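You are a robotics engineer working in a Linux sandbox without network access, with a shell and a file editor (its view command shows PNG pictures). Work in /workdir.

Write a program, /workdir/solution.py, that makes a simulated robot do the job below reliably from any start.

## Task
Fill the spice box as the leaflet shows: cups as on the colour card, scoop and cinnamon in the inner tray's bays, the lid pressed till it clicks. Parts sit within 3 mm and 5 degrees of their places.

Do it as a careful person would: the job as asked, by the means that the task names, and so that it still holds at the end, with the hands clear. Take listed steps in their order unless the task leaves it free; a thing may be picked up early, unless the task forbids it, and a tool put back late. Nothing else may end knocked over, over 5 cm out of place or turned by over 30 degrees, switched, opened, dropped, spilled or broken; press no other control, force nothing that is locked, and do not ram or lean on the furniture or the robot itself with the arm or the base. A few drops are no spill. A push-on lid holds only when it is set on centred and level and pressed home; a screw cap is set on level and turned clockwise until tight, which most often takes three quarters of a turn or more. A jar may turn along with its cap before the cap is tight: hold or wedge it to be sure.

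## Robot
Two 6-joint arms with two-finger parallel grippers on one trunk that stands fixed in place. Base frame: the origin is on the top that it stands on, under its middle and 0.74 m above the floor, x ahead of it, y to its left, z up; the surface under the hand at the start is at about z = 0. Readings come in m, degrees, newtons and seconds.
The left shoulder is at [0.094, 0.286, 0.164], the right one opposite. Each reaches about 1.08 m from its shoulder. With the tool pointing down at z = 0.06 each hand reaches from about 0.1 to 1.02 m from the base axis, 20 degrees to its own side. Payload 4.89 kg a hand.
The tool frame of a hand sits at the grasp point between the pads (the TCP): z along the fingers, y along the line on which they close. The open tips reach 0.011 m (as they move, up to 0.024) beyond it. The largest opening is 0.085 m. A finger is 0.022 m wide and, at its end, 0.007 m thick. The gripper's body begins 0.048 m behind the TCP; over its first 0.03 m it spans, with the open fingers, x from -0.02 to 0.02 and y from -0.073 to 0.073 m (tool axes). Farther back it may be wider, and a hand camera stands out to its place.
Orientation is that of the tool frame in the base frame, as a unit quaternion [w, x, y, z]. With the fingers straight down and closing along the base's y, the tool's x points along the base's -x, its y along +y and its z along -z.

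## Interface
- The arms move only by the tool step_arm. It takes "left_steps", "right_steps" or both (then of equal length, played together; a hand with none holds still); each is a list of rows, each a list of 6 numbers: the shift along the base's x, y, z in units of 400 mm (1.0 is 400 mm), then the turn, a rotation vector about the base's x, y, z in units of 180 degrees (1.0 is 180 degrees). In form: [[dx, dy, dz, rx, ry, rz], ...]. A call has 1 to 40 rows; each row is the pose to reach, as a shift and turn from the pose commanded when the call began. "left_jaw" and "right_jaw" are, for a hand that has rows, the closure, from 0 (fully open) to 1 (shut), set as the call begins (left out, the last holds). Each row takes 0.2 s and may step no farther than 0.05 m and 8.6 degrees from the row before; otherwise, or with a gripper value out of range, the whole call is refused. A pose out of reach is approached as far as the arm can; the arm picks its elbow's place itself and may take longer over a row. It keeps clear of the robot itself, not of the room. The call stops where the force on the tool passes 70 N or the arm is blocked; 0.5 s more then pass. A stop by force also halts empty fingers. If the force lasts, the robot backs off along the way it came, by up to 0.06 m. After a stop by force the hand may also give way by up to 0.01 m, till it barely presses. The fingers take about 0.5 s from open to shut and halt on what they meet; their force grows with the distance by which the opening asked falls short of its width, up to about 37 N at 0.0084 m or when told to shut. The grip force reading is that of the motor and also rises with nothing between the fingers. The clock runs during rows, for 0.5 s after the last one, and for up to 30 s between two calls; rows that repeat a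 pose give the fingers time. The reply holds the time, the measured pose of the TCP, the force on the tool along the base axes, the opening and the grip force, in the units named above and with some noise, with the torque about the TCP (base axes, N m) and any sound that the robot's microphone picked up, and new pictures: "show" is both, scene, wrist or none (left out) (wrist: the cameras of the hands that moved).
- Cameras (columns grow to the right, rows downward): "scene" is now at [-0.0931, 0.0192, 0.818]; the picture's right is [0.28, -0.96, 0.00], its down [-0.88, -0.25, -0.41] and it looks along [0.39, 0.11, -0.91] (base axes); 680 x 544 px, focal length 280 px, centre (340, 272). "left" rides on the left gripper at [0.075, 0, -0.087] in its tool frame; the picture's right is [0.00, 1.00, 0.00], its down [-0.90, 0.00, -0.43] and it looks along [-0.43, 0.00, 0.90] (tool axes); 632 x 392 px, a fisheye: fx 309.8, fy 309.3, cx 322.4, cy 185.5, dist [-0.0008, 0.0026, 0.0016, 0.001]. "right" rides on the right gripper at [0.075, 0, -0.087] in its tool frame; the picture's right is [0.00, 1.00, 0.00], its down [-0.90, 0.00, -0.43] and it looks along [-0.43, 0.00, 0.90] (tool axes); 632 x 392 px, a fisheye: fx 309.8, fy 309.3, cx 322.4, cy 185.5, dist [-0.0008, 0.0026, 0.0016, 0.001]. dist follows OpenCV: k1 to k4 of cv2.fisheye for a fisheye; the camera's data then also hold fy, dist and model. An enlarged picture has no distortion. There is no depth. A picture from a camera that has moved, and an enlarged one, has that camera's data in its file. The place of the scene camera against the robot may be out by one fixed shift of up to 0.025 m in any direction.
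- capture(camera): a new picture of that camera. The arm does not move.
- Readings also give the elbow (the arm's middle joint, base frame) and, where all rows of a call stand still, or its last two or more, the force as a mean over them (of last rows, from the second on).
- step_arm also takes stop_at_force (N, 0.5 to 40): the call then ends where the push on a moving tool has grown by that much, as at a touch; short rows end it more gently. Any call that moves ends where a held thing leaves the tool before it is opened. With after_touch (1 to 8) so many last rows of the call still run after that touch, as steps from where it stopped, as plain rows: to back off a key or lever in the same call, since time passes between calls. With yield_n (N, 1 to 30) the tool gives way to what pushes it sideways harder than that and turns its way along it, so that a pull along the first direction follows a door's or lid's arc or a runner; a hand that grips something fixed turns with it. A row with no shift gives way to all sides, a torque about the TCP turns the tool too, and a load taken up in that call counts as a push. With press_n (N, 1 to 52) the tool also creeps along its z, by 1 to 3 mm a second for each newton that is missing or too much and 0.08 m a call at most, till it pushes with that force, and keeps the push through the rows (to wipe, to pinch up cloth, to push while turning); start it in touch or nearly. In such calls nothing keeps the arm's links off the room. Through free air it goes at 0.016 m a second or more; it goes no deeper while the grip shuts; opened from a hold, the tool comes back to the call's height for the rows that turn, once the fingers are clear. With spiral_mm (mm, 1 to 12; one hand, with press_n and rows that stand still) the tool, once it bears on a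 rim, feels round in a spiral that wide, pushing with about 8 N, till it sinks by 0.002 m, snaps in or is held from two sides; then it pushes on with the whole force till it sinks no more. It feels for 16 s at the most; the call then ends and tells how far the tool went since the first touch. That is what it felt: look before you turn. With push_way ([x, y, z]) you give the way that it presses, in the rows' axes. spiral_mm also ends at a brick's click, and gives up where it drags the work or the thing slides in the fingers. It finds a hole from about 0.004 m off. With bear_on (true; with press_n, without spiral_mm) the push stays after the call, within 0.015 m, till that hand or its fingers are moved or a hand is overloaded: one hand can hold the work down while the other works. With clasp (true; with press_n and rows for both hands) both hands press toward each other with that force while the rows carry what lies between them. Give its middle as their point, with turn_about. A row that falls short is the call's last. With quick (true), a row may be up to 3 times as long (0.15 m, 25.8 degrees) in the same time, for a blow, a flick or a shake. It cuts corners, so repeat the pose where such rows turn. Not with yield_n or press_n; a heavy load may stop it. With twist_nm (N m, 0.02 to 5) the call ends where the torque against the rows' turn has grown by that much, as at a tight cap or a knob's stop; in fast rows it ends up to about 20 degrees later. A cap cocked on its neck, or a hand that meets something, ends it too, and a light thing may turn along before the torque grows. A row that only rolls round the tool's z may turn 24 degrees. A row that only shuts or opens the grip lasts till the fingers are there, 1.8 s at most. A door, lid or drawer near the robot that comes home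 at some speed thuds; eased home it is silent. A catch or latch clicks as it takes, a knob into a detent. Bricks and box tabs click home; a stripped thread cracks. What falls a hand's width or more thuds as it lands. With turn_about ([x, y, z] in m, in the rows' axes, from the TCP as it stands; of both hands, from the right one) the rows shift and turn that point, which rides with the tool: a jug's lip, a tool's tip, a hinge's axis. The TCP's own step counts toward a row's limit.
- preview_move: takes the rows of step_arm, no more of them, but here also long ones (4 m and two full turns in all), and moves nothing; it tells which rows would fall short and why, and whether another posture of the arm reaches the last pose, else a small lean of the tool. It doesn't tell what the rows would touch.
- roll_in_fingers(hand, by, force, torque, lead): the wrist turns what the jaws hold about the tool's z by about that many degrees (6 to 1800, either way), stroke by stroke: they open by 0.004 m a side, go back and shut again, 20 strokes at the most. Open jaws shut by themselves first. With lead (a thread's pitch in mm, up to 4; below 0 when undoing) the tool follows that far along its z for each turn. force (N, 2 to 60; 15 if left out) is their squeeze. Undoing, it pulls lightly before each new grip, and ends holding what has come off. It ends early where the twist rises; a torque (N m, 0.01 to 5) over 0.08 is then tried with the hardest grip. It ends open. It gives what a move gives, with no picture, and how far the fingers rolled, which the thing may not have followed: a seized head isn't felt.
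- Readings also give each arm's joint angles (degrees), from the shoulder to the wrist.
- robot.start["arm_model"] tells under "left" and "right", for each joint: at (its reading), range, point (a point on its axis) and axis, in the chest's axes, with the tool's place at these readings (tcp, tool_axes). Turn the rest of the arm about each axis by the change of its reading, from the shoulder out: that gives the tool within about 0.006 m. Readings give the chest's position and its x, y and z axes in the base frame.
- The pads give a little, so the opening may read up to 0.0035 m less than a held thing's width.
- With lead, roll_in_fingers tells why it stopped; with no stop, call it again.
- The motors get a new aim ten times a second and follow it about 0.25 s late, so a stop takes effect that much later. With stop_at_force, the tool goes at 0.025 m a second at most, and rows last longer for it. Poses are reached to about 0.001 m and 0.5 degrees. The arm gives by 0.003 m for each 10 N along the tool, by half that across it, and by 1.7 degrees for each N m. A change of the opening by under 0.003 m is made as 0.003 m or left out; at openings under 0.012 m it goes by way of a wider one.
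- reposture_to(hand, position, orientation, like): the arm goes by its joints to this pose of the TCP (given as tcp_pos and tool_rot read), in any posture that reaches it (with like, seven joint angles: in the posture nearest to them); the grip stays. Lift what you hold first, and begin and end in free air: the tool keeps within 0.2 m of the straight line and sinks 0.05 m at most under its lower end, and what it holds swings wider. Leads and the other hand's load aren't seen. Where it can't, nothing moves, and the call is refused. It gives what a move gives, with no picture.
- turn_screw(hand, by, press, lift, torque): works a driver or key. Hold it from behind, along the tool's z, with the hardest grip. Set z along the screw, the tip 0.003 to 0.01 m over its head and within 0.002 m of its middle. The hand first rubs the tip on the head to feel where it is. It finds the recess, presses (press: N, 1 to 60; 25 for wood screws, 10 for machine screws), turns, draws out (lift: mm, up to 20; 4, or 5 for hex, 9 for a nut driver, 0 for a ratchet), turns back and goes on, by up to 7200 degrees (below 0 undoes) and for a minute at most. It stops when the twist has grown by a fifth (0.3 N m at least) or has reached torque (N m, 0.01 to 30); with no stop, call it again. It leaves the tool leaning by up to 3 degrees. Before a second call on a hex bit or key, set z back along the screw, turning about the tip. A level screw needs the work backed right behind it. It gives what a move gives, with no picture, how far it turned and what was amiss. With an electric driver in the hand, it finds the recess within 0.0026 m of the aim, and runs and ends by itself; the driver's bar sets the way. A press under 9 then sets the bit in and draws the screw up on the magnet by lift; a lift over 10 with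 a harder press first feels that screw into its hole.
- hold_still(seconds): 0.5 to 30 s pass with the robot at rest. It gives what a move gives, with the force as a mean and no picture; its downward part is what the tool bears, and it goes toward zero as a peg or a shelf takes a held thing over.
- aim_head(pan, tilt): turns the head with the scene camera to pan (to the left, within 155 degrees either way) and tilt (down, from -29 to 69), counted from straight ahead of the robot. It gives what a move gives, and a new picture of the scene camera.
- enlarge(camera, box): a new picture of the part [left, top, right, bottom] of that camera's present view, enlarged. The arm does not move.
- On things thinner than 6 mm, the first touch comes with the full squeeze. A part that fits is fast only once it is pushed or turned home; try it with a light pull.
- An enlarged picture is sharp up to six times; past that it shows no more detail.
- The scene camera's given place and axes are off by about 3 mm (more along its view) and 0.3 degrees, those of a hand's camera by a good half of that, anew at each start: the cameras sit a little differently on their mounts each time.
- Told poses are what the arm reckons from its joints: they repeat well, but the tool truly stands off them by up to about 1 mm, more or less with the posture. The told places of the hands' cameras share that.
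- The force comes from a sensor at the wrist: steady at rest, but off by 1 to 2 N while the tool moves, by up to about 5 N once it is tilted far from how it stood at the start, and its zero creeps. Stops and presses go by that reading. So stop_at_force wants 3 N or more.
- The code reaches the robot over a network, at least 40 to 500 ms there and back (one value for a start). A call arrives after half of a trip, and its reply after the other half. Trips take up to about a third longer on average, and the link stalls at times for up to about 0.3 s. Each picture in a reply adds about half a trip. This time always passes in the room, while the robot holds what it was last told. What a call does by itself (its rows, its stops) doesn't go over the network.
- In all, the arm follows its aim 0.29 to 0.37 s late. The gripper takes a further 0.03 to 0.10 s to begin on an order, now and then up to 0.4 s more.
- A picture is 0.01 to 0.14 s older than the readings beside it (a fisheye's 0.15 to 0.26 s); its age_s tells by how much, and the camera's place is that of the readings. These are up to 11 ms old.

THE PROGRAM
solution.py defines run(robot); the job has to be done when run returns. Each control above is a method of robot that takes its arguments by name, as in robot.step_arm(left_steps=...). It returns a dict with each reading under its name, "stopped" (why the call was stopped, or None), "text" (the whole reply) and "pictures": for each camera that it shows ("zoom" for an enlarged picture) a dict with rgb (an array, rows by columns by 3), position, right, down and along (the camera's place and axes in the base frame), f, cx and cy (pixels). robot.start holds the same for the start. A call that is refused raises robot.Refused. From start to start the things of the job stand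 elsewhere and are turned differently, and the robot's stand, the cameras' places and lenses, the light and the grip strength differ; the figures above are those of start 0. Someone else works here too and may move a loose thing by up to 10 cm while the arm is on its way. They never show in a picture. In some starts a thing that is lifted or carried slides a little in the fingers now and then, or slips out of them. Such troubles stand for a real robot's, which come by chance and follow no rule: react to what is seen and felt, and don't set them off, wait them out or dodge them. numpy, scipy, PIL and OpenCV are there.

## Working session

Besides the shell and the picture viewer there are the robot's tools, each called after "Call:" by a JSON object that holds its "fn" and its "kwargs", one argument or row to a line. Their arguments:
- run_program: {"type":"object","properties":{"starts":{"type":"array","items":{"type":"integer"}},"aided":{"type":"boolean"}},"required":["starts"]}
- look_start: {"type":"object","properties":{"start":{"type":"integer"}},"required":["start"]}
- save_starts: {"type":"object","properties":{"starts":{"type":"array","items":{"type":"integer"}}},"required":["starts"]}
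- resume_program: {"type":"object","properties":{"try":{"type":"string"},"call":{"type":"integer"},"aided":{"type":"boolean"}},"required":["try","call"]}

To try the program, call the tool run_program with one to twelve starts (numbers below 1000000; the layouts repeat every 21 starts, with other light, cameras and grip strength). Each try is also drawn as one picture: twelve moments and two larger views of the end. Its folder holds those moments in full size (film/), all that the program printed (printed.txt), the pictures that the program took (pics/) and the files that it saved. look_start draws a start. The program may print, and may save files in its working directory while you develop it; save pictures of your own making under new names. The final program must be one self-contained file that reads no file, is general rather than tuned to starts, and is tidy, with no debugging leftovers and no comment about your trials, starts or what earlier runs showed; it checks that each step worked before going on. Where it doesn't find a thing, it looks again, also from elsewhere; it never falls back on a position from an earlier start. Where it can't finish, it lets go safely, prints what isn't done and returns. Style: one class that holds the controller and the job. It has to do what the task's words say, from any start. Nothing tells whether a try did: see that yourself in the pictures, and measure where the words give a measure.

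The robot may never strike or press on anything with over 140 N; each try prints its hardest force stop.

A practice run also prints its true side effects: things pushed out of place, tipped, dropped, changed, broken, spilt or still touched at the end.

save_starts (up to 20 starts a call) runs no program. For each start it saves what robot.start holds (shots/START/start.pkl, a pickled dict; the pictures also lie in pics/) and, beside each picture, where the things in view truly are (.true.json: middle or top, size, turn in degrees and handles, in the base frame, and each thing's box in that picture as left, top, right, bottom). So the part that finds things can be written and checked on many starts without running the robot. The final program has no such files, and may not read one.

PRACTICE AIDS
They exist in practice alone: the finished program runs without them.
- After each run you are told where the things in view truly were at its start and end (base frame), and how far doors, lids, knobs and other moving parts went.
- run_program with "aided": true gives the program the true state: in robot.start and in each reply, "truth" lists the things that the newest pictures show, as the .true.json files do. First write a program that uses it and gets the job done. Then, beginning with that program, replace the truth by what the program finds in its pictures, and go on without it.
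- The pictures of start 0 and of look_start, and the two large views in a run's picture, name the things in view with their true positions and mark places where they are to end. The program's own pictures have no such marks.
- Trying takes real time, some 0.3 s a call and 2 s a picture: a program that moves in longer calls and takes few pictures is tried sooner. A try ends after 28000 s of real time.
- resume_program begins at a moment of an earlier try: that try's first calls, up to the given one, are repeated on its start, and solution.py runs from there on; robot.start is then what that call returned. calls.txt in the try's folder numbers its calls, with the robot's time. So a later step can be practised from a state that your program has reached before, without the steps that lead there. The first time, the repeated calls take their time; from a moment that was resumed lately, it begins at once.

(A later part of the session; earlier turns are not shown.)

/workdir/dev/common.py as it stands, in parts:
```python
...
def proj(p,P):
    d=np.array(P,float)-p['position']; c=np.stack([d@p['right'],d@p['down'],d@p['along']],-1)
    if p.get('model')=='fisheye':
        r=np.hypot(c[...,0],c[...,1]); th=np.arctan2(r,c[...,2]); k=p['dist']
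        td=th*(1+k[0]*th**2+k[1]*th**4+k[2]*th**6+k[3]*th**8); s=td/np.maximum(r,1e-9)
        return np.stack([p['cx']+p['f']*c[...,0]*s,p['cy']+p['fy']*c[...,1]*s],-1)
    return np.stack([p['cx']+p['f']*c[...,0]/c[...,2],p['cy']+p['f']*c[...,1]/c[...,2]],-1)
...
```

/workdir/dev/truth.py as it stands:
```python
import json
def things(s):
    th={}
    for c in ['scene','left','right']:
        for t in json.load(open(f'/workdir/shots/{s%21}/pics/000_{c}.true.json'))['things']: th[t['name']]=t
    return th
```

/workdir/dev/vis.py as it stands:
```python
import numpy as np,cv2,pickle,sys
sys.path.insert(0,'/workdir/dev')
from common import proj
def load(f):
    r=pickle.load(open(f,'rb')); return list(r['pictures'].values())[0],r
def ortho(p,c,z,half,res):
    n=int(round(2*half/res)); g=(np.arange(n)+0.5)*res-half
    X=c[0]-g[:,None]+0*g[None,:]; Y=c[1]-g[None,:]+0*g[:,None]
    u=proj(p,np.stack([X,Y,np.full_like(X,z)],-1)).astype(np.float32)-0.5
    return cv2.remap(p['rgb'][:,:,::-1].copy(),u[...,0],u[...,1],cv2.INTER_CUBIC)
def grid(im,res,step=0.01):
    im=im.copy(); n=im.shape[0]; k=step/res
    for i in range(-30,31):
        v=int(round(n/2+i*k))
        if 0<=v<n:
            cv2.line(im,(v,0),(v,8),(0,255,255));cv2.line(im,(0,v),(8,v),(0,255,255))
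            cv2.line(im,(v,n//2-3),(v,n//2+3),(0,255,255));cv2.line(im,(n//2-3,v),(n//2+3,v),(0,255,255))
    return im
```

View /workdir/start0/pics/000_scene.png

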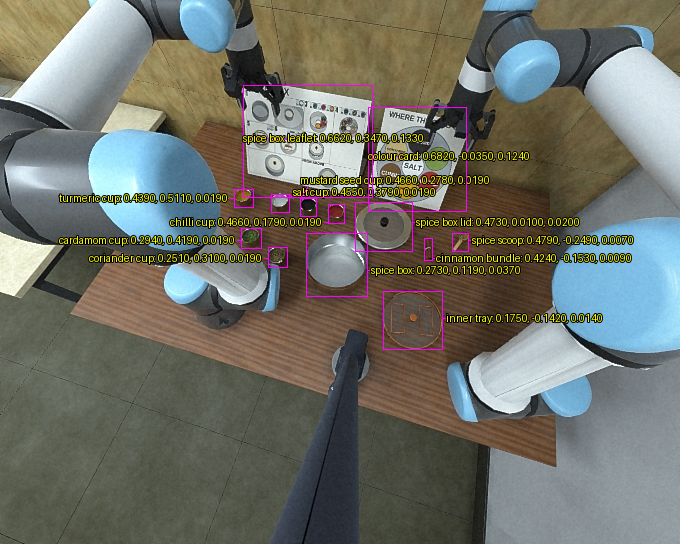

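```bash
cd /workdir && ls runs/005_start0 runs/004_start0 runs/006_start0 runs/010_start0 runs/011_start12 && cat dev/mont.py && python -c "
import pickle
r=pickle.load(open('shots/0/start.pkl','rb'))
print(r.keys()); print(r['arm_model']); print({k:v for k,v in r['pictures']['left'].items() if k!='rgb'})"
```

```text
runs/004_start0:
L00.pkl
L00_zoom.png
L01.pkl
L01_zoom.png
L02.pkl
L02_zoom.png
L03.pkl
L03_zoom.png
L10.pkl
L10_zoom.png
L11.pkl
L11_zoom.png
L12.pkl
L12_zoom.png
L13.pkl
L13_zoom.png
calls.txt
film
film.png
leaf.pkl
leaf_left.png
pics
printed.txt
solution.py
spice_box.pkl
spice_box_left.png

runs/005_start0:
calls.txt
cardamom_cup.pkl
cardamom_cup_left.png
cardamom_cup_z.pkl
cardamom_cup_z_zoom.png
cinnamon_bundle.pkl
cinnamon_bundle_right.png
cinnamon_bundle_z.pkl
cinnamon_bundle_z_zoom.png
cinnamon_bundleb.pkl
cinnamon_bundleb_right.png
cinnamon_bundleb_z.pkl
cinnamon_bundleb_z_zoom.png
coriander_cup.pkl
coriander_cup_left.png
coriander_cup_z.pkl
coriander_cup_z_zoom.png
film
film.png
inner_tray.pkl
inner_tray_right.png
inner_tray_z.pkl
inner_tray_z_zoom.png
inner_trayb.pkl
inner_trayb_right.png
inner_trayb_z.pkl
inner_trayb_z_zoom.png
pics
printed.txt
salt_cup.pkl
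salt_cup_left.png
salt_cup_z.pkl
salt_cup_z_zoom.png
salt_cupb.pkl
salt_cupb_left.png
salt_cupb_z.pkl
salt_cupb_z_zoom.png
solution.py
spice_box.pkl
spice_box_left.png
spice_box_lid.pkl
spice_box_lid_right.png
spice_box_lid_z.pkl
spice_box_lid_z_zoom.png
spice_box_lidb.pkl
spice_box_lidb_right.png
spice_box_lidb_z.pkl
spice_box_lidb_z_zoom.png
spice_box_z.pkl
spice_box_z_zoom.png
spice_boxb.pkl
spice_boxb_left.png
spice_boxb_z.pkl
spice_boxb_z_zoom.png
spice_boxc.pkl
spice_boxc_left.png
spice_boxc_z.pkl
spice_boxc_z_zoom.png
spice_scoop.pkl
spice_scoop_right.png
spice_scoop_z.pkl
spice_scoop_z_zoom.png
spice_scoopb.pkl
spice_scoopb_right.png
spice_scoopb_z.pkl
spice_scoopb_z_zoom.png

runs/006_start0:
a.pkl
a_left.png
b.pkl
b_left.png
c.pkl
c_left.png
c_scene.png
calls.txt
d.pkl
d_left.png
d_scene.png
e.pkl
e_left.png
e_scene.png
f.pkl
f_left.png
f_scene.png
film
film.png
pics
printed.txt
solution.py

runs/010_start0:
calls.txt
end.pkl
end_right.png
end_scene.png
film
film.png
lidheld.pkl
lidheld_right.png
lidon.pkl
lidon_right.png
lidover.pkl
lidover_right.png
pics
printed.txt
solution.py

runs/011_start12:
calls.txt
film
film.png
pics
printed.txt
solution.py
import sys,cv2,numpy as np
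out=sys.argv[1]; cols=int(sys.argv[2]); fs=sys.argv[3:]
ims=[cv2.imread(f) for f in fs]
H=max(i.shape[0] for i in ims);W=max(i.shape[1] for i in ims)
c=np.zeros((H*((len(ims)+cols-1)//cols),W*cols,3),np.uint8)
for k,i in enumerate(ims):
    c[k//cols*H:k//cols*H+i.shape[0],k%cols*W:k%cols*W+i.shape[1]]=i
    cv2.putText(c,fs[k].split('/')[-1],(k%cols*W+3,k//cols*H+14),0,0.5,(0,255,255))
if c.shape[1]>1900: c=cv2.resize(c,None,fx=1900/c.shape[1],fy=1900/c.shape[1],interpolation=cv2.INTER_AREA)
cv2.imwrite(out,c)
dict_keys(['stopped', 'text', 'time', 'left_tcp_pos', 'left_tool_rot', 'left_force', 'left_wrist_torque', 'left_gripper_width', 'left_gripper_force', 'left_joint angles', 'left_elbow', 'right_tcp_pos', 'right_tool_rot', 'right_force', 'right_wrist_torque', 'right_gripper_width', 'right_gripper_force', 'right_joint angles', 'right_elbow', 'chest position', 'chest axes', 'head pan, tilt', 'pictures', 'arm_model'])
{'left': {'at': [-14.25, -7.72, 0.0, 99.61, 91.91, 90.0, -14.25], 'range': [[-170.0, 170.0], [-95.0, 112.0], [0.0, 0.0], [2.0, 164.0], [-66.0, 273.0], [-170.0, 170.0], [-175.0, 175.0]], 'point': [[0.06, 0.42, 0.0], [0.094, 0.2862, 0.0], [0.094, 0.2862, 0.0], [0.0064, 0.3992, 0.4212], [0.3861, 0.4956, 0.4083], [0.4174, 0.3725, 0.4083], [0.5143, 0.3972, 0.3083]], 'axis': [[0.0, 0.0, -1.0], [-0.2462, 0.9692, 0.0], [0.0, 0.0, 0.0], [-0.2462, 0.9692, 0.0], [0.2462, -0.9692, 0.0], [0.9692, 0.2462, 0.0003], [-0.0003, -0.0001, 1.0]], 'slides': [False, False, False, False, False, False, False], 'tcp': [0.5144, 0.3972, 0.1663], 'tool_axes': [[-1.0, 0.0, -0.0003], [0.0, 1.0, 0.0001], [0.0003, 0.0001, -1.0]]}, 'right': {'at': [19.84, 10.9, 0.0, 83.1, 94.07, 90.01, 19.85], 'range': [[-170.0, 170.0], [-95.0, 112.0], [0.0, 0.0], [2.0, 164.0], [-66.0, 273.0], [-170.0, 170.0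], [-175.0, 175.0]], 'point': [[0.06, -0.42, 0.0], [0.0132, -0.2902, 0.0], [0.0132, -0.2902, 0.0], [0.1332, -0.3862, 0.4174], [0.501, -0.2535, 0.3901], [0.4579, -0.134, 0.3901], [0.5521, -0.1001, 0.2902]], 'axis': [[0.0, 0.0, 1.0], [-0.3393, 0.9407, 0.0], [0.0, 0.0, 0.0], [-0.3393, 0.9407, 0.0], [0.3393, -0.9407, 0.0], [-0.9407, -0.3393, -0.0013], [0.0013, 0.0002, -1.0]], 'slides': [False, False, False, False, False, False, False], 'tcp': [0.5523, -0.1, 0.1482], 'tool_axes': [[-1.0, 0.0003, -0.0013], [0.0003, 1.0, 0.0002], [0.0013, 0.0002, -1.0]]}}
{'position': array([0.4383, 0.3971, 0.4174]), 'right': array([8.e-04, 1.e+00, 1.e-04]), 'down': array([ 9.022e-01, -7.000e-04,  4.315e-01]), 'along': array([ 4.315e-01, -2.000e-04, -9.022e-01]), 'f': 309.8, 'cx': 322.4, 'cy': 185.5, 'fy': 309.3, 'dist': array([-0.0008,  0.0026,  0.0016,  0.001 ]), 'model': 'fisheye', 'age_s': 0.226}
```

```bash
cd /workdir && R=runs/005_start0 && python dev/mont.py /tmp/m1.png 3 $R/spice_box_left.png $R/salt_cup_left.png $R/coriander_cup_left.png $R/inner_tray_right.png $R/cinnamon_bundle_right.png $R/spice_box_lid_right.png && python dev/mont.py /tmp/m2.png 4 $R/spice_box_z_zoom.png $R/salt_cup_z_zoom.png $R/coriander_cup_z_zoom.png $R/cardamom_cup_z_zoom.png $R/inner_tray_z_zoom.png $R/cinnamon_bundle_z_zoom.png $R/spice_box_lid_z_zoom.png $R/spice_scoop_z_zoom.png; python dev/mont.py /tmp/m3.png 3 runs/006_start0/{a,b,c,d,e,f}_left.png runs/010_start0/lidheld_right.png runs/010_start0/lidover_right.png runs/010_start0/lidon_right.png
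```

```text
(no output)
```

View /tmp/m1.png

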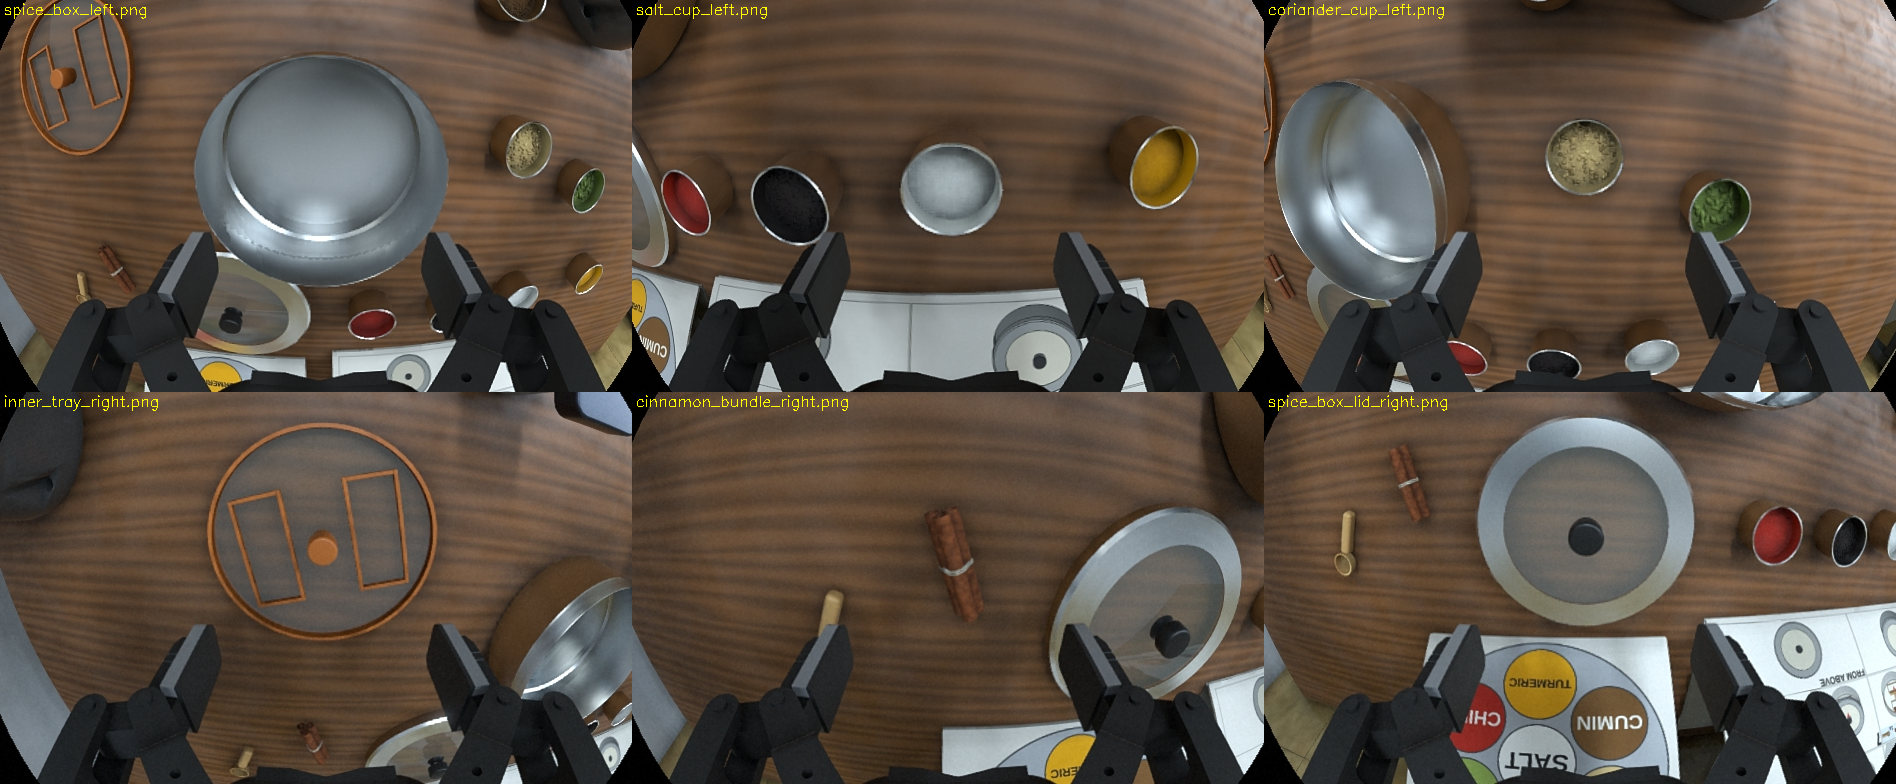

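View /tmp/m2.png

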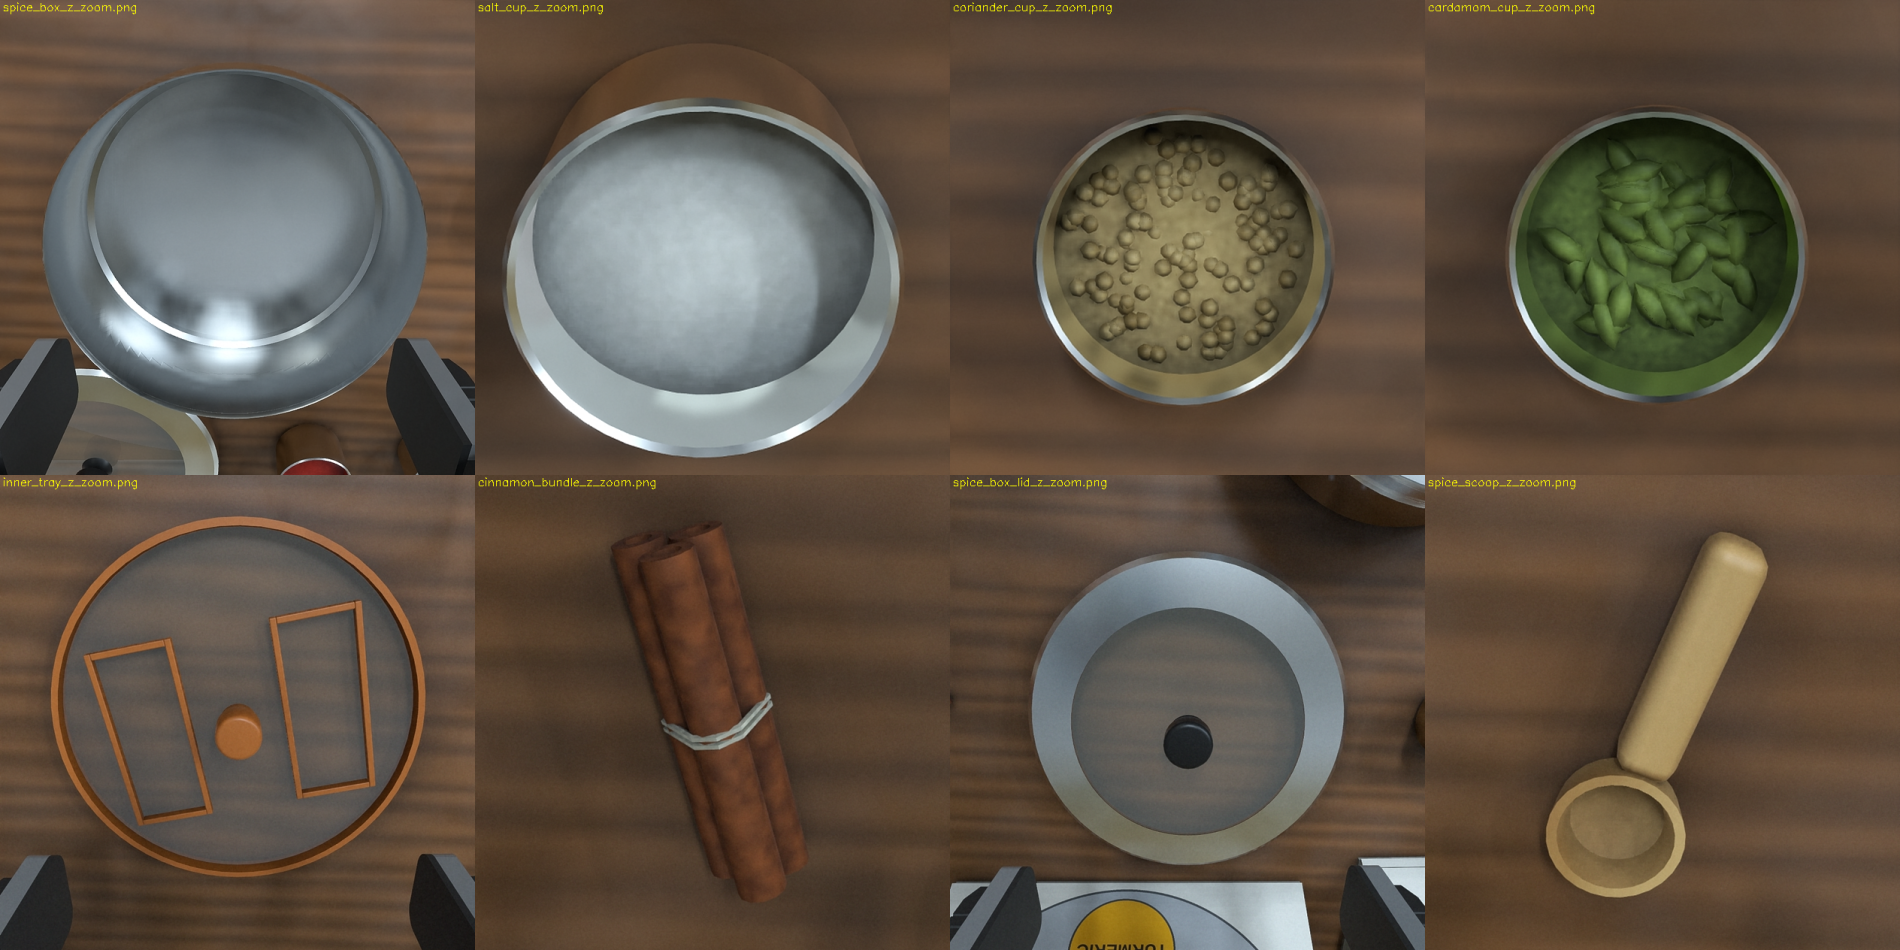

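View /tmp/m3.png

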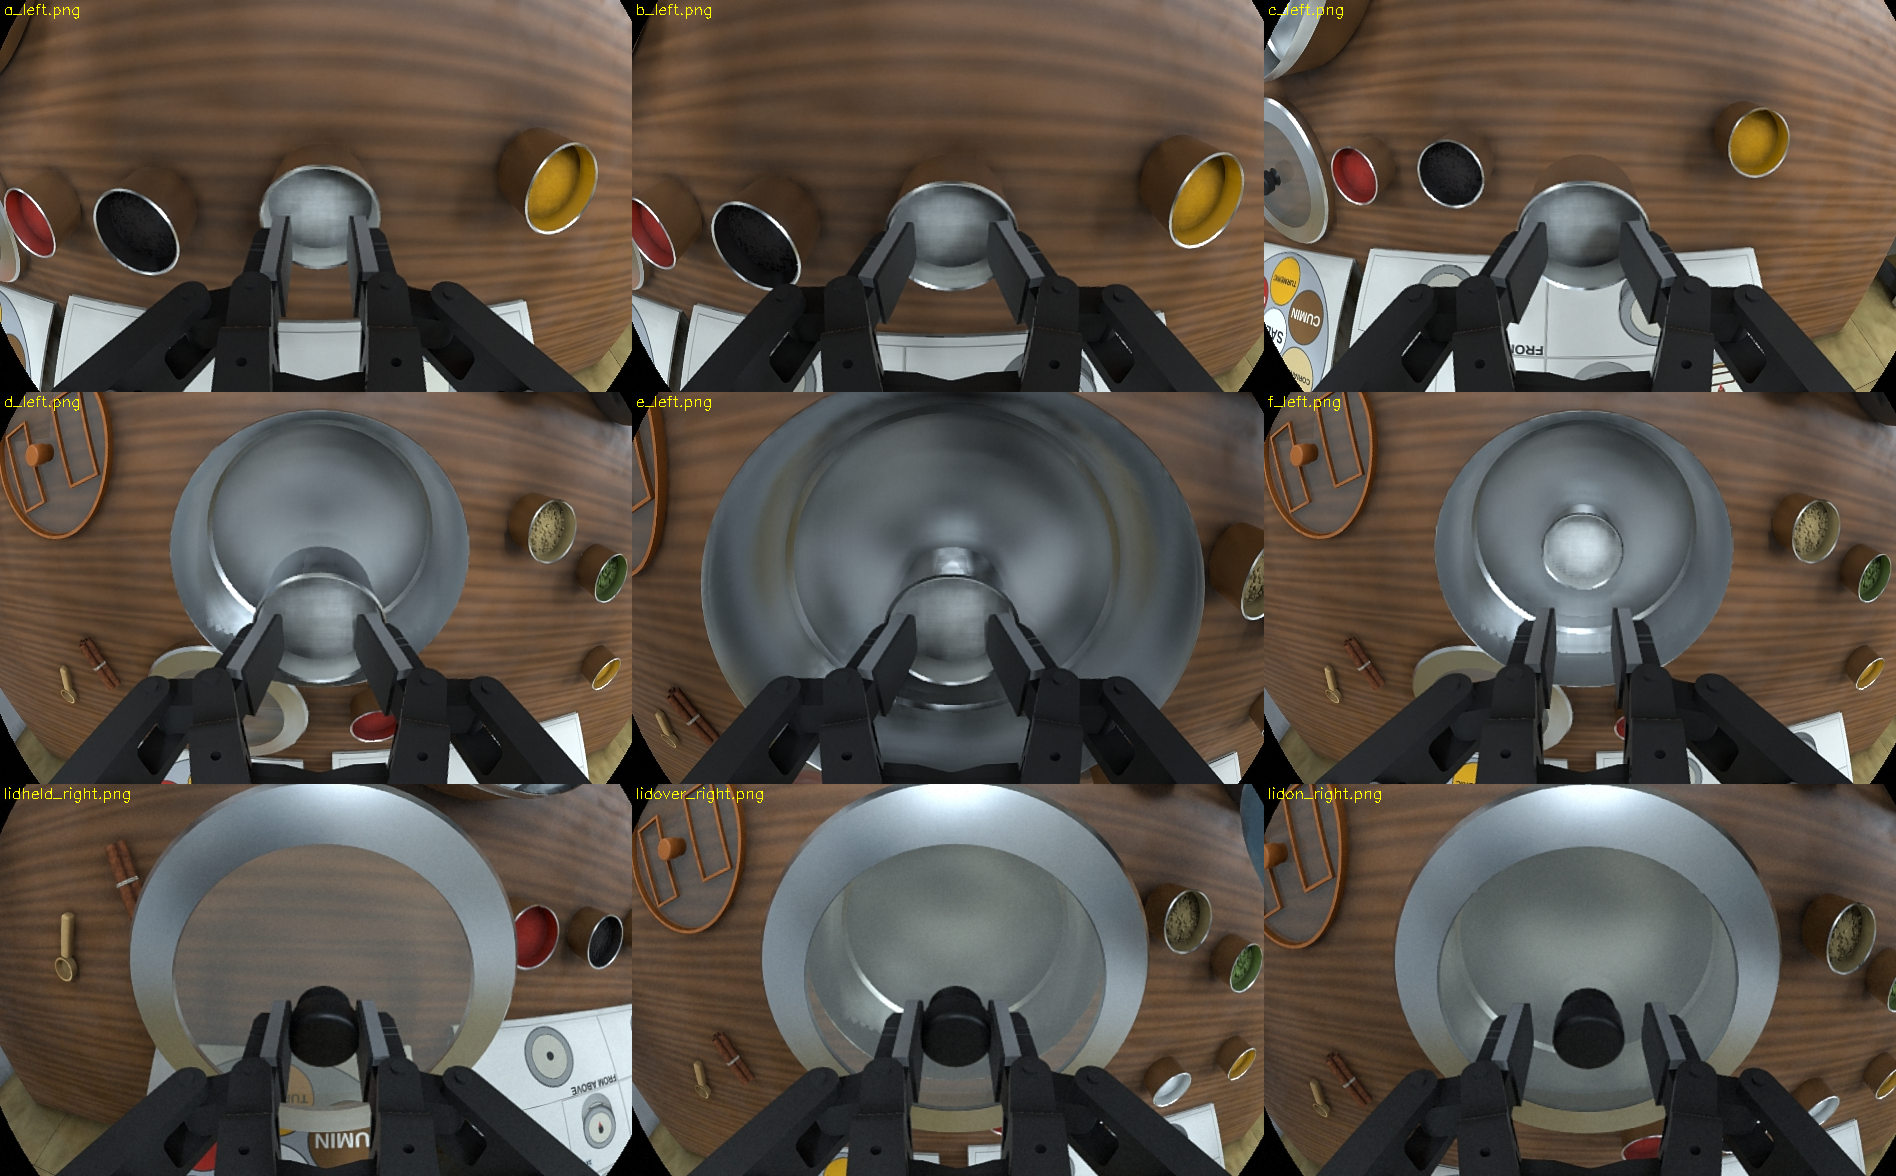

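```bash
cd /workdir && python -c "
import sys; sys.path.insert(0,'dev')
from truth import things
import numpy as np
for s in range(20):
    t=things(s)
    print(s,' '.join('%s(%.2f,%.2f,%d)'%(n.split()[0][:4]+(n.split()[1][:3] if n.startswith('spice') else '')+('L' if 'lid' in n else '')+('F' if 'leaf' in n else ''),v['centre'][0],v['centre'][1],v['yaw']) for n,v in sorted(t.items())))
"; cat shots/0/pics/000_scene.true.json | head -c 1500; python dev/mont.py /tmp/m1.png 4 runs/004_start0/L0{0,1,2,3}_zoom.png runs/004_start0/L1{0,1,2,3}_zoom.png
```

```text
0 card(0.29,0.42,-36) chil(0.47,0.18,-10) cinn(0.42,-0.15,-165) colo(0.68,-0.04,-90) cori(0.25,0.31,-68) cumi(0.11,0.28,176) inne(0.17,-0.14,11) must(0.47,0.28,59) salt(0.46,0.38,13) spicbox(0.27,0.12,-95) spicboxF(0.66,0.35,-89) spicboxL(0.47,0.01,-90) spicsco(0.48,-0.25,157) turm(0.44,0.51,155)
1 card(0.19,0.57,-144) chil(0.46,0.12,-93) cinn(0.24,-0.27,-57) colo(0.68,-0.16,-90) cori(0.42,0.41,98) cumi(0.40,0.55,5) inne(0.22,-0.09,53) must(0.24,0.39,-146) salt(0.36,0.28,93) spicbox(0.15,0.20,-31) spicboxF(0.64,0.29,-88) spicboxL(0.46,-0.04,-90) spicsco(0.45,-0.23,-93) turm(0.34,0.11,1)
2 card(0.39,0.46,83) chil(0.44,0.25,149) cinn(0.40,-0.24,-16) colo(0.68,-0.09,-90) cori(0.21,0.35,-106) cumi(0.22,0.46,110) inne(0.18,-0.12,85) must(0.31,0.36,167) salt(0.39,0.12,-56) spicbox(0.21,0.13,168) spicboxF(0.64,0.29,-87) spicboxL(0.46,-0.04,-92) spicsco(0.24,-0.35,-44) turm(0.29,0.57,-151)
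3 card(0.47,0.19,65) chil(0.48,0.46,154) cinn(0.37,-0.29,-83) colo(0.68,-0.09,-90) cori(0.24,0.31,54) cumi(0.13,0.27,-46) inne(0.17,-0.11,-85) must(0.44,0.33,-73) salt(0.37,0.45,177) spicbox(0.29,0.11,-88) spicboxF(0.65,0.34,-92) spicboxL(0.46,-0.12,-91) spicsco(0.09,-0.27,4) turm(0.22,0.41,118)
4 card(0.45,0.28,-105) chil(0.42,0.42,-140) cinn(0.52,-0.26,-24) colo(0.68,-0.09,-90) cori(0.20,0.33,116) cumi(0.14,0.20,125) inne(0.21,-0.15,175) must(0.31,0.43,-102) salt(0.29,0.28,70) spicbox(0.30,0.10,-90) spicboxF(0.64,0.30,-85) spicboxL(0.45,-0.09,-94) spicsco(0.25,-0.31,100) turm(0.26,0.59,-16)
5 card(0.09,0.21,92) chil(0.43,0.36,65) cinn(0.13,-0.06,149) colo(0.68,-0.04,-90) cori(0.37,0.24,155) cumi(0.44,0.06,-3) inne(0.28,-0.19,-89) must(0.34,0.46,124) salt(0.08,0.09,-34) spicbox(0.30,0.05,-90) spicboxF(0.61,0.34,-84) spicboxL(0.47,-0.09,-90) spicsco(0.25,-0.39,-149) turm(0.25,0.28,90)
6 card(0.48,0.37,-1) chil(0.24,0.20,-100) cinn(0.48,-0.39,13) colo(0.68,-0.18,-90) cori(0.27,0.30,-87) cumi(0.45,0.14,43) inne(0.21,-0.22,89) must(0.40,0.41,0) salt(0.45,0.29,112) spicbox(0.27,-0.00,-93) spicboxF(0.66,0.20,-88) spicboxL(0.47,-0.14,-90) spicsco(0.23,-0.35,3) turm(0.36,0.27,-160)
7 card(0.26,0.45,42) chil(0.45,0.43,-149) cinn(0.17,-0.06,122) colo(0.68,-0.04,-90) cori(0.34,0.29,-58) cumi(0.20,0.35,-81) inne(0.46,-0.26,-101) must(0.12,0.26,8) salt(0.44,0.54,-162) spicbox(0.22,0.11,174) spicboxF(0.66,0.36,-90) spicboxL(0.45,-0.02,-99) spicsco(0.19,-0.17,-35) turm(0.34,0.56,97)
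8 card(0.20,0.37,39) chil(0.33,0.35,-125) cinn(0.47,-0.33,61) colo(0.68,-0.09,-90) cori(0.11,0.21,50) cumi(0.46,0.30,17) inne(0.20,-0.21,-13) must(0.45,0.14,154) salt(0.28,0.20,176) spicbox(0.20,0.04,84) spicboxF(0.64,0.29,-86) spicboxL(0.45,-0.11,-91) spicsco(0.18,-0.39,49) turm(0.42,0.47,67)
9 card(0.31,0.19,176) chil(0.10,0.24,-8) cinn(0.40,-0.39,29) colo(0.63,-0.18,-90) cori(0.38,0.50,-134) cumi(0.22,0.22,-69) inne(0.07,-0.24,-149) must(0.28,0.45,65) salt(0.41,0.09,133) spicbox(0.23,0.01,-102) spicboxF(0.61,0.24,-89) spicboxL(0.42,-0.14,-90) spicsco(0.28,-0.46,96)
10 card(0.20,0.24,-176) chil(0.42,0.15,-83) cinn(0.29,-0.51,148) colo(0.68,-0.18,-90) cori(0.32,0.27,-153) cumi(0.09,0.21,-140) inne(0.22,-0.21,92) must(0.38,0.06,-154) salt(0.31,0.38,27) spicbox(0.19,0.02,76) spicboxF(0.65,0.23,-92) spicboxL(0.46,-0.14,-92) spicsco(0.51,-0.32,-109) turm(0.48,0.43,76)
11 card(0.48,0.39,171) chil(0.38,0.40,104) cinn(0.32,-0.30,-3) colo(0.68,-0.09,-90) cori(0.07,0.22,88) cumi(0.41,0.27,-127) inne(0.22,-0.14,-79) must(0.44,0.50,-95) salt(0.08,0.12,159) spicbox(0.30,0.10,-90) spicboxF(0.66,0.36,-86) spicboxL(0.47,-0.04,-90) spicsco(0.17,-0.32,-178) turm(0.21,0.41,-106)
12 card(0.48,0.49,0) chil(0.39,0.23,-100) cinn(0.21,-0.28,-41) colo(0.68,-0.09,-90) cori(0.29,0.41,110) cumi(0.08,0.14,8) inne(0.16,-0.13,-2) must(0.24,0.55,13) salt(0.48,0.26,39) spicbox(0.29,0.08,-88) spicboxF(0.66,0.31,-88) spicboxL(0.47,-0.04,-90) spicsco(0.31,-0.22,-137) turm(0.38,0.35,79)
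13 card(0.38,0.27,-107) chil(0.45,0.48,159) cinn(0.32,-0.18,-71) colo(0.68,-0.09,-90) cori(0.41,0.37,-66) cumi(0.47,0.14,98) inne(0.17,-0.15,-99) must(0.07,0.21,-19) salt(0.12,0.10,-130) spicbox(0.29,0.07,-94) spicboxF(0.65,0.33,-89) spicboxL(0.47,-0.04,-90) spicsco(0.49,-0.29,115) turm(0.25,0.57,-161)
14 card(0.45,0.18,3) chil(0.48,0.07,89) cinn(0.30,-0.34,42) colo(0.68,-0.09,-90) cori(0.44,0.37,-148) cumi(0.10,0.04,-169) inne(0.21,-0.13,58) must(0.23,0.38,-92) salt(0.33,0.32,-115) spicbox(0.30,0.10,-90) spicboxF(0.65,0.35,-97) spicboxL(0.47,-0.09,-86) spicsco(0.19,-0.31,124)
15 card(0.37,0.61,-74) chil(0.20,0.40,127) cinn(0.28,-0.28,150) colo(0.63,-0.04,-90) cori(0.43,0.31,119) cumi(0.17,0.51,-105) inne(0.19,-0.10,173) must(0.29,0.39,-152) salt(0.20,0.31,-118) spicbox(0.24,0.15,-91) spicboxF(0.60,0.39,-96) spicboxL(0.42,0.01,-90) spicsco(0.04,-0.26,179) turm(0.31,0.52,-26)
16 card(0.24,0.43,-27) chil(0.35,0.28,90) cinn(0.20,-0.50,-94) colo(0.68,-0.18,-90) cori(0.19,0.34,24) cumi(0.46,0.12,52) inne(0.24,-0.21,-20) must(0.41,0.51,-16) salt(0.35,0.20,26) spicbox(0.28,0.03,-101) spicboxF(0.65,0.21,-96) spicboxL(0.47,-0.14,-90) spicsco(0.22,-0.41,23) turm(0.36,0.39,-62)
17 card(0.48,0.19,113) chil(0.15,0.31,127) cinn(0.54,-0.32,-14) colo(0.68,-0.09,-90) cori(0.33,0.39,-18) cumi(0.38,0.25,106) inne(0.23,-0.12,-97) must(0.05,0.21,-26) salt(0.39,0.12,154) spicbox(0.22,0.13,3) spicboxF(0.65,0.33,-88) spicboxL(0.47,-0.04,-90) spicsco(0.42,-0.30,30) turm(0.46,0.47,-55)
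18 card(0.46,0.28,169) chil(0.27,0.20,-98) cinn(0.17,-0.19,176) colo(0.68,-0.18,-90) cori(0.07,0.20,147) cumi(0.47,0.12,-21) inne(0.40,-0.45,84) salt(0.37,0.22,176) spicbox(0.29,-0.00,-88) spicboxF(0.66,0.20,-89) spicboxL(0.47,-0.14,-90) spicsco(0.27,-0.15,-167) turm(0.50,0.39,-50)
19 card(0.05,0.12,-155) chil(0.45,0.33,-34) cinn(0.26,-0.47,-125) colo(0.68,-0.18,-90) cori(0.43,0.07,118) cumi(0.40,0.45,-164) inne(0.15,-0.24,-112) must(0.45,0.19,-146) salt(0.29,0.35,130) spicbox(0.22,0.02,-166) spicboxF(0.63,0.23,-92) spicboxL(0.47,-0.20,-90) spicsco(0.39,-0.37,-122) turm(0.05,0.23,160)
{"time_s": 0.0, "things": [{"name": "spice box", "centre": [0.273, 0.119, 0.037], "size": [0.186, 0.186, 0.074], "yaw": -95.0, "tilt": 0, "foot_top_z": [0.0, 0.074], "box": [306, 233, 367, 296]}, {"name": "salt cup", "centre": [0.455, 0.379, 0.019], "size": [0.056, 0.056, 0.038], "yaw": 13.0, "tilt": 0, "foot_top_z": [0.0, 0.038], "box": [271, 194, 289, 212]}, {"name": "turmeric cup", "centre": [0.439, 0.511, 0.019], "size": [0.056, 0.056, 0.038], "yaw": 155.0, "tilt": 0, "foot_top_z": [0.0, 0.038], "box": [234, 189, 253, 207]}, {"name": "chilli cup", "centre": [0.466, 0.179, 0.019], "size": [0.056, 0.056, 0.038], "yaw": -10.0, "tilt": 0, "foot_top_z": [0.0, 0.038], "box": [328, 204, 344, 223]}, {"name": "cardamom cup", "centre": [0.294, 0.419, 0.019], "size": [0.056, 0.056, 0.038], "yaw": -36.0, "tilt": 0, "foot_top_z": [0.0, 0.038], "box": [241, 228, 261, 248]}, {"name": "mustard seed cup", "centre": [0.466, 0.278, 0.019], "size": [0.056, 0.056, 0.038], "yaw": 59.0, "tilt": 0, "foot_top_z": [0.0, 0.038], "box": [300, 198, 316, 216]}, {"name": "coriander cup", "centre": [0.251, 0.31, 0.019], "size": [0.056, 0.056, 0.038], "yaw": -68.0, "tilt": 0, "foot_top_z": [0.0, 0.038], "box": [268, 247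, 287, 267]}, {"name": "cumin cup", "centre": [0.111, 0.28, 0.019], "size": [0.056, 0.056, 0.038], "yaw": 176.0, "tilt": 0, "foot_top_z": [0.0, 0.038]}, {"name": "inner tray", "centre": [0.175, -0.142, 0.014], "size": [0.174, 0.174, 0.027], "yaw": 11.0, "tilt": 0, "foot_top_z": [0.0, 0.027
```

View /tmp/m1.png

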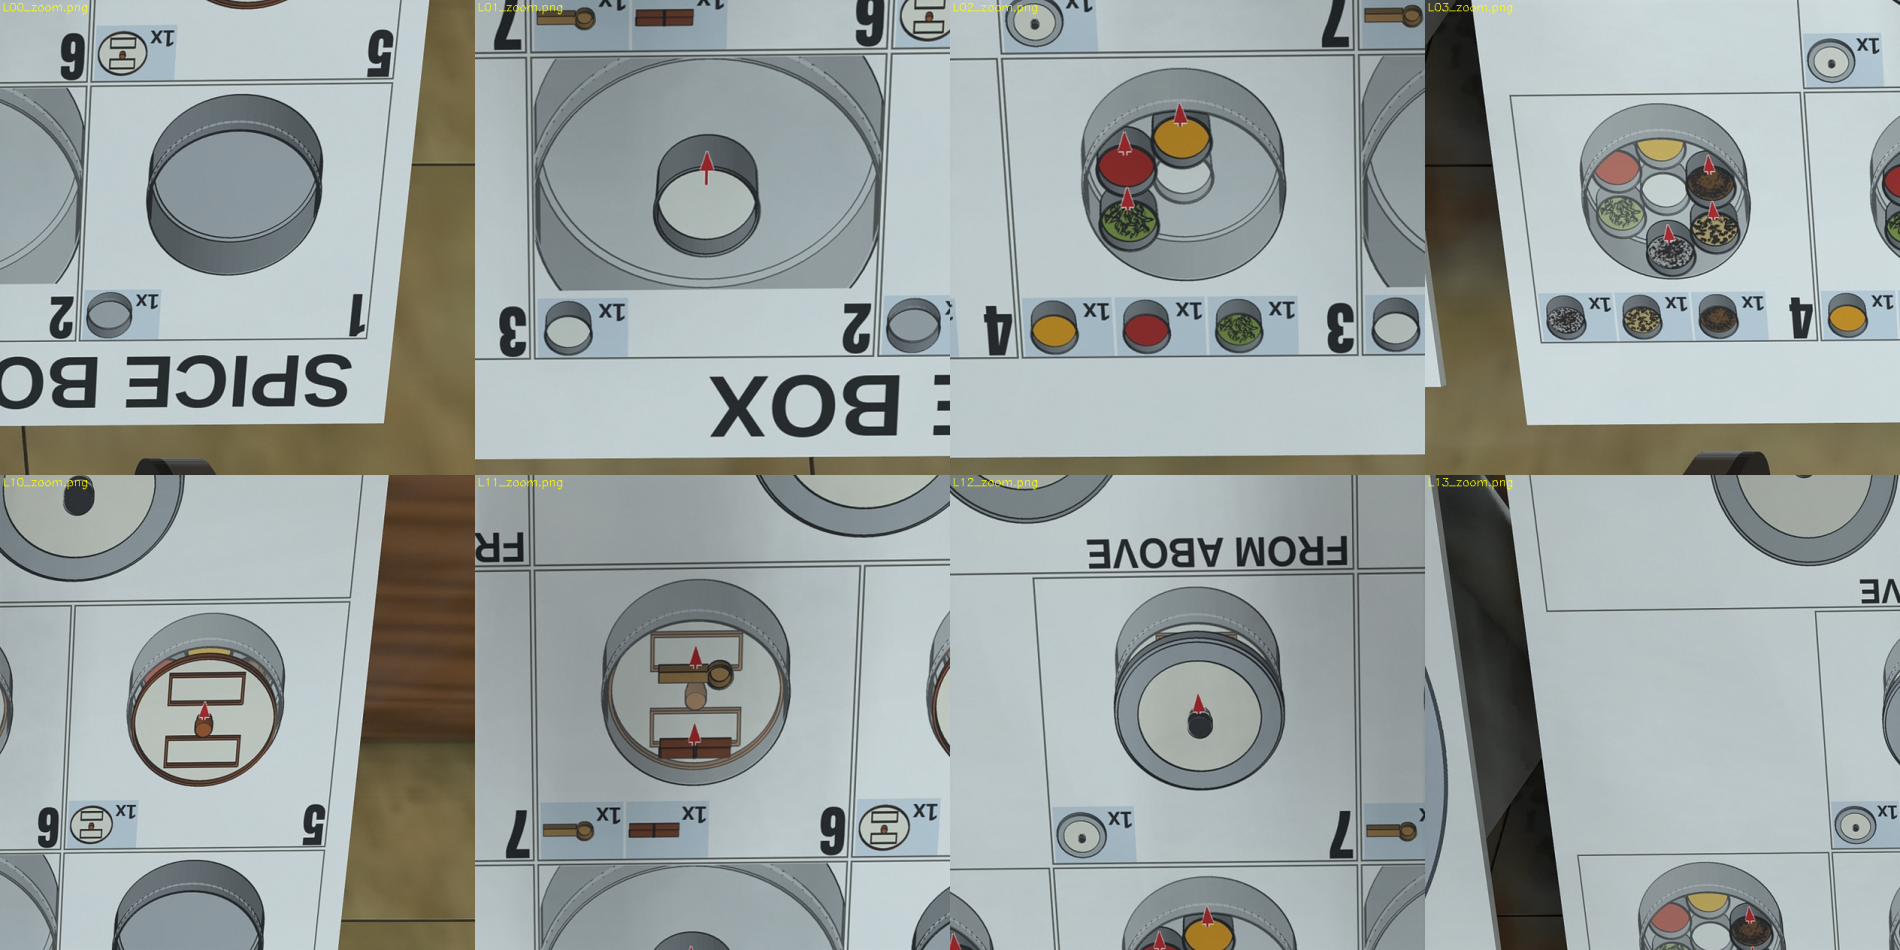

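```bash
cd /workdir && cat > /tmp/leaf.py <<'E'
import sys; sys.path.insert(0,'dev')
from vis import *
from truth import things
t=things(0)['spice box leaflet']; print(t); print(things(0)['colour card'])
# rectify onto leaning plane
c=np.array(t['centre']); yaw=np.radians(t['yaw']); 
for tilt in [t['tilt']]:
    ex=np.array([np.cos(yaw),np.sin(yaw),0]); back=np.array([-np.sin(yaw),np.cos(yaw),0])
    a=np.radians(tilt); ey=back*np.cos(a)+np.array([0,0,np.sin(a)])
    for name in ['L02','L03','L11']:
        p,r=load(f'runs/004_start0/{name}.pkl')
        n=np.cross(ex,ey); k=(c-p['position'])@n/(p['along']@n)
        d=p['along']+p['right']*(316-p['cx'])/p['f']+p['down']*(316-p['cy'])/p['f']; k=(c-p['position'])@n/(d@n); m=p['position']+k*d
        g=(np.arange(950)-474.5)*0.00011
        P=m+g[None,:,None]*ex-g[:,None,None]*ey
        u=proj(p,P).astype(np.float32)-.5
        cv2.imwrite(f'/tmp/{name}r.png',cv2.remap(p['rgb'][:,:,::-1].copy(),u[...,0],u[...,1],cv2.INTER_CUBIC))
E
python /tmp/leaf.py; python dev/mont.py /tmp/m1.png 2 /tmp/L03r.png /tmp/L11r.png
```

```text
{'name': 'spice box leaflet', 'centre': [0.662, 0.347, 0.133], 'size': [0.42, 0.193, 0.265], 'yaw': -89.0, 'tilt': 0, 'foot_top_z': [0.0, 0.265], 'box': [460, 118, 676, 368]}
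{'name': 'colour card', 'centre': [0.682, -0.035, 0.124], 'size': [0.26, 0.183, 0.248], 'yaw': -90.0, 'tilt': 0, 'foot_top_z': [0.0, 0.248], 'box': [243, 136, 513, 368]}
```

View /tmp/m1.png

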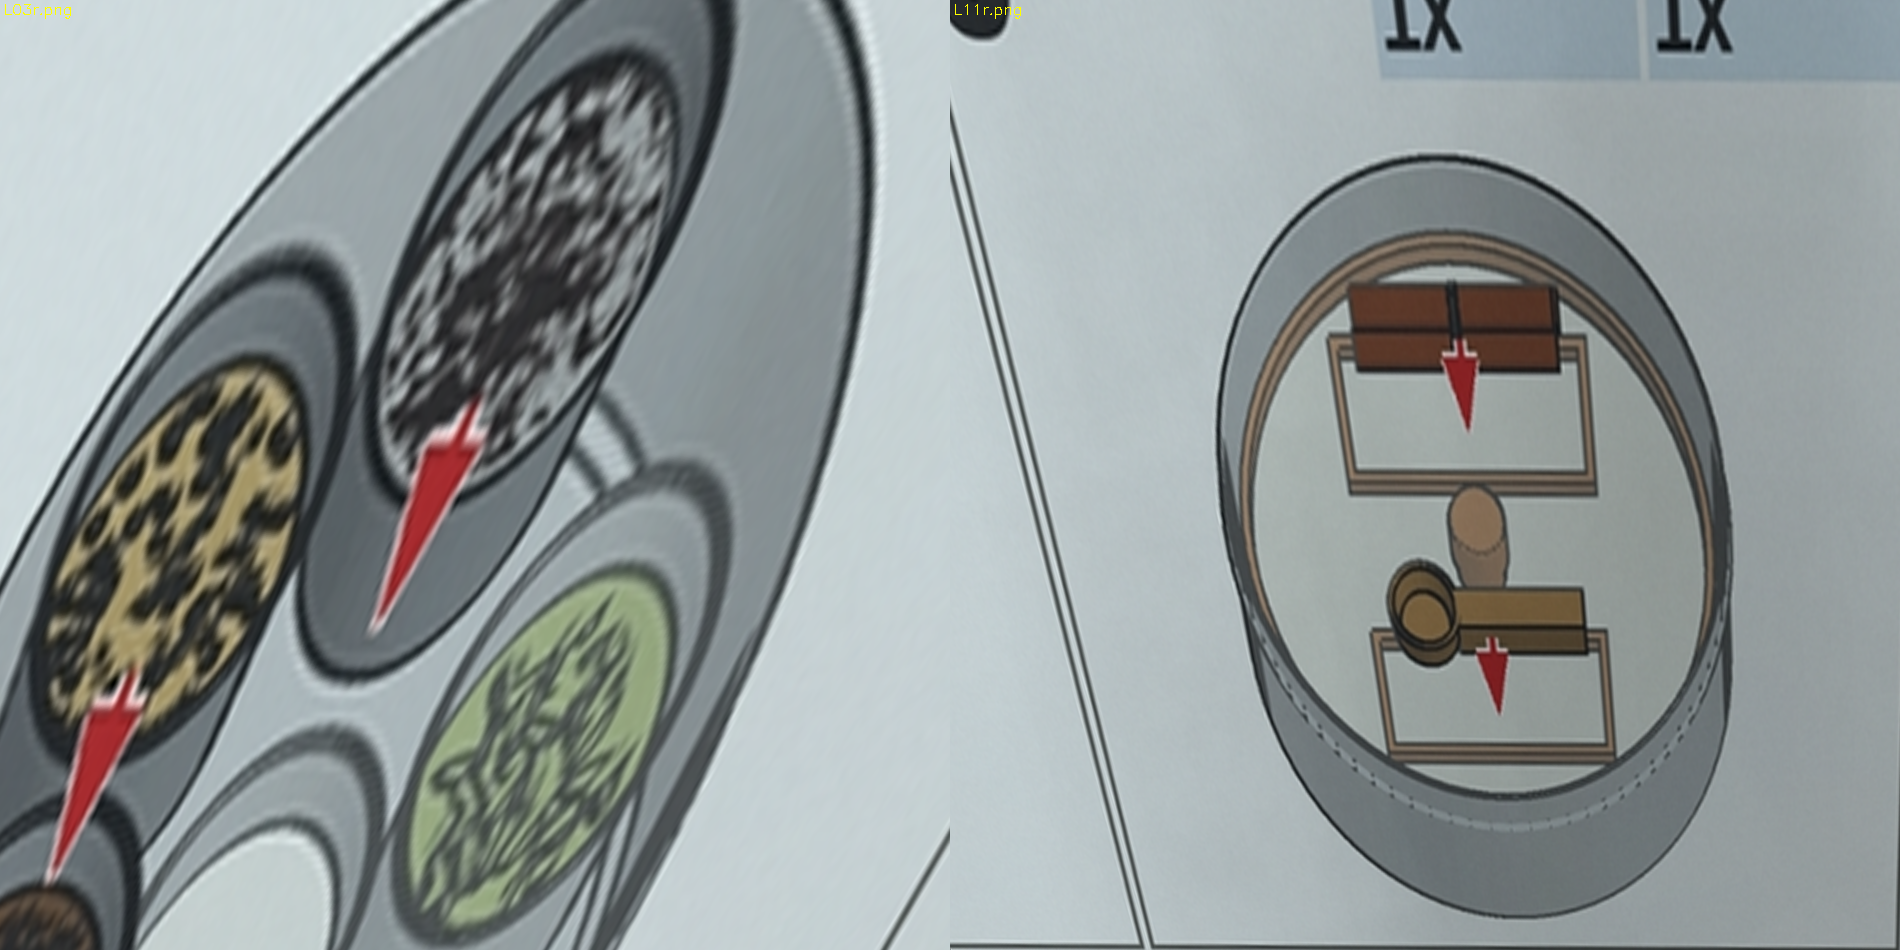

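```bash
cd /workdir && sed -i "s/for tilt in \[t\['tilt'\]\]/for tilt in [60]/; s/0.00011/0.00009/" /tmp/leaf.py && python /tmp/leaf.py >/dev/null; python dev/mont.py /tmp/m1.png 2 /tmp/L03r.png /tmp/L11r.png
```

```text
(no output)
```

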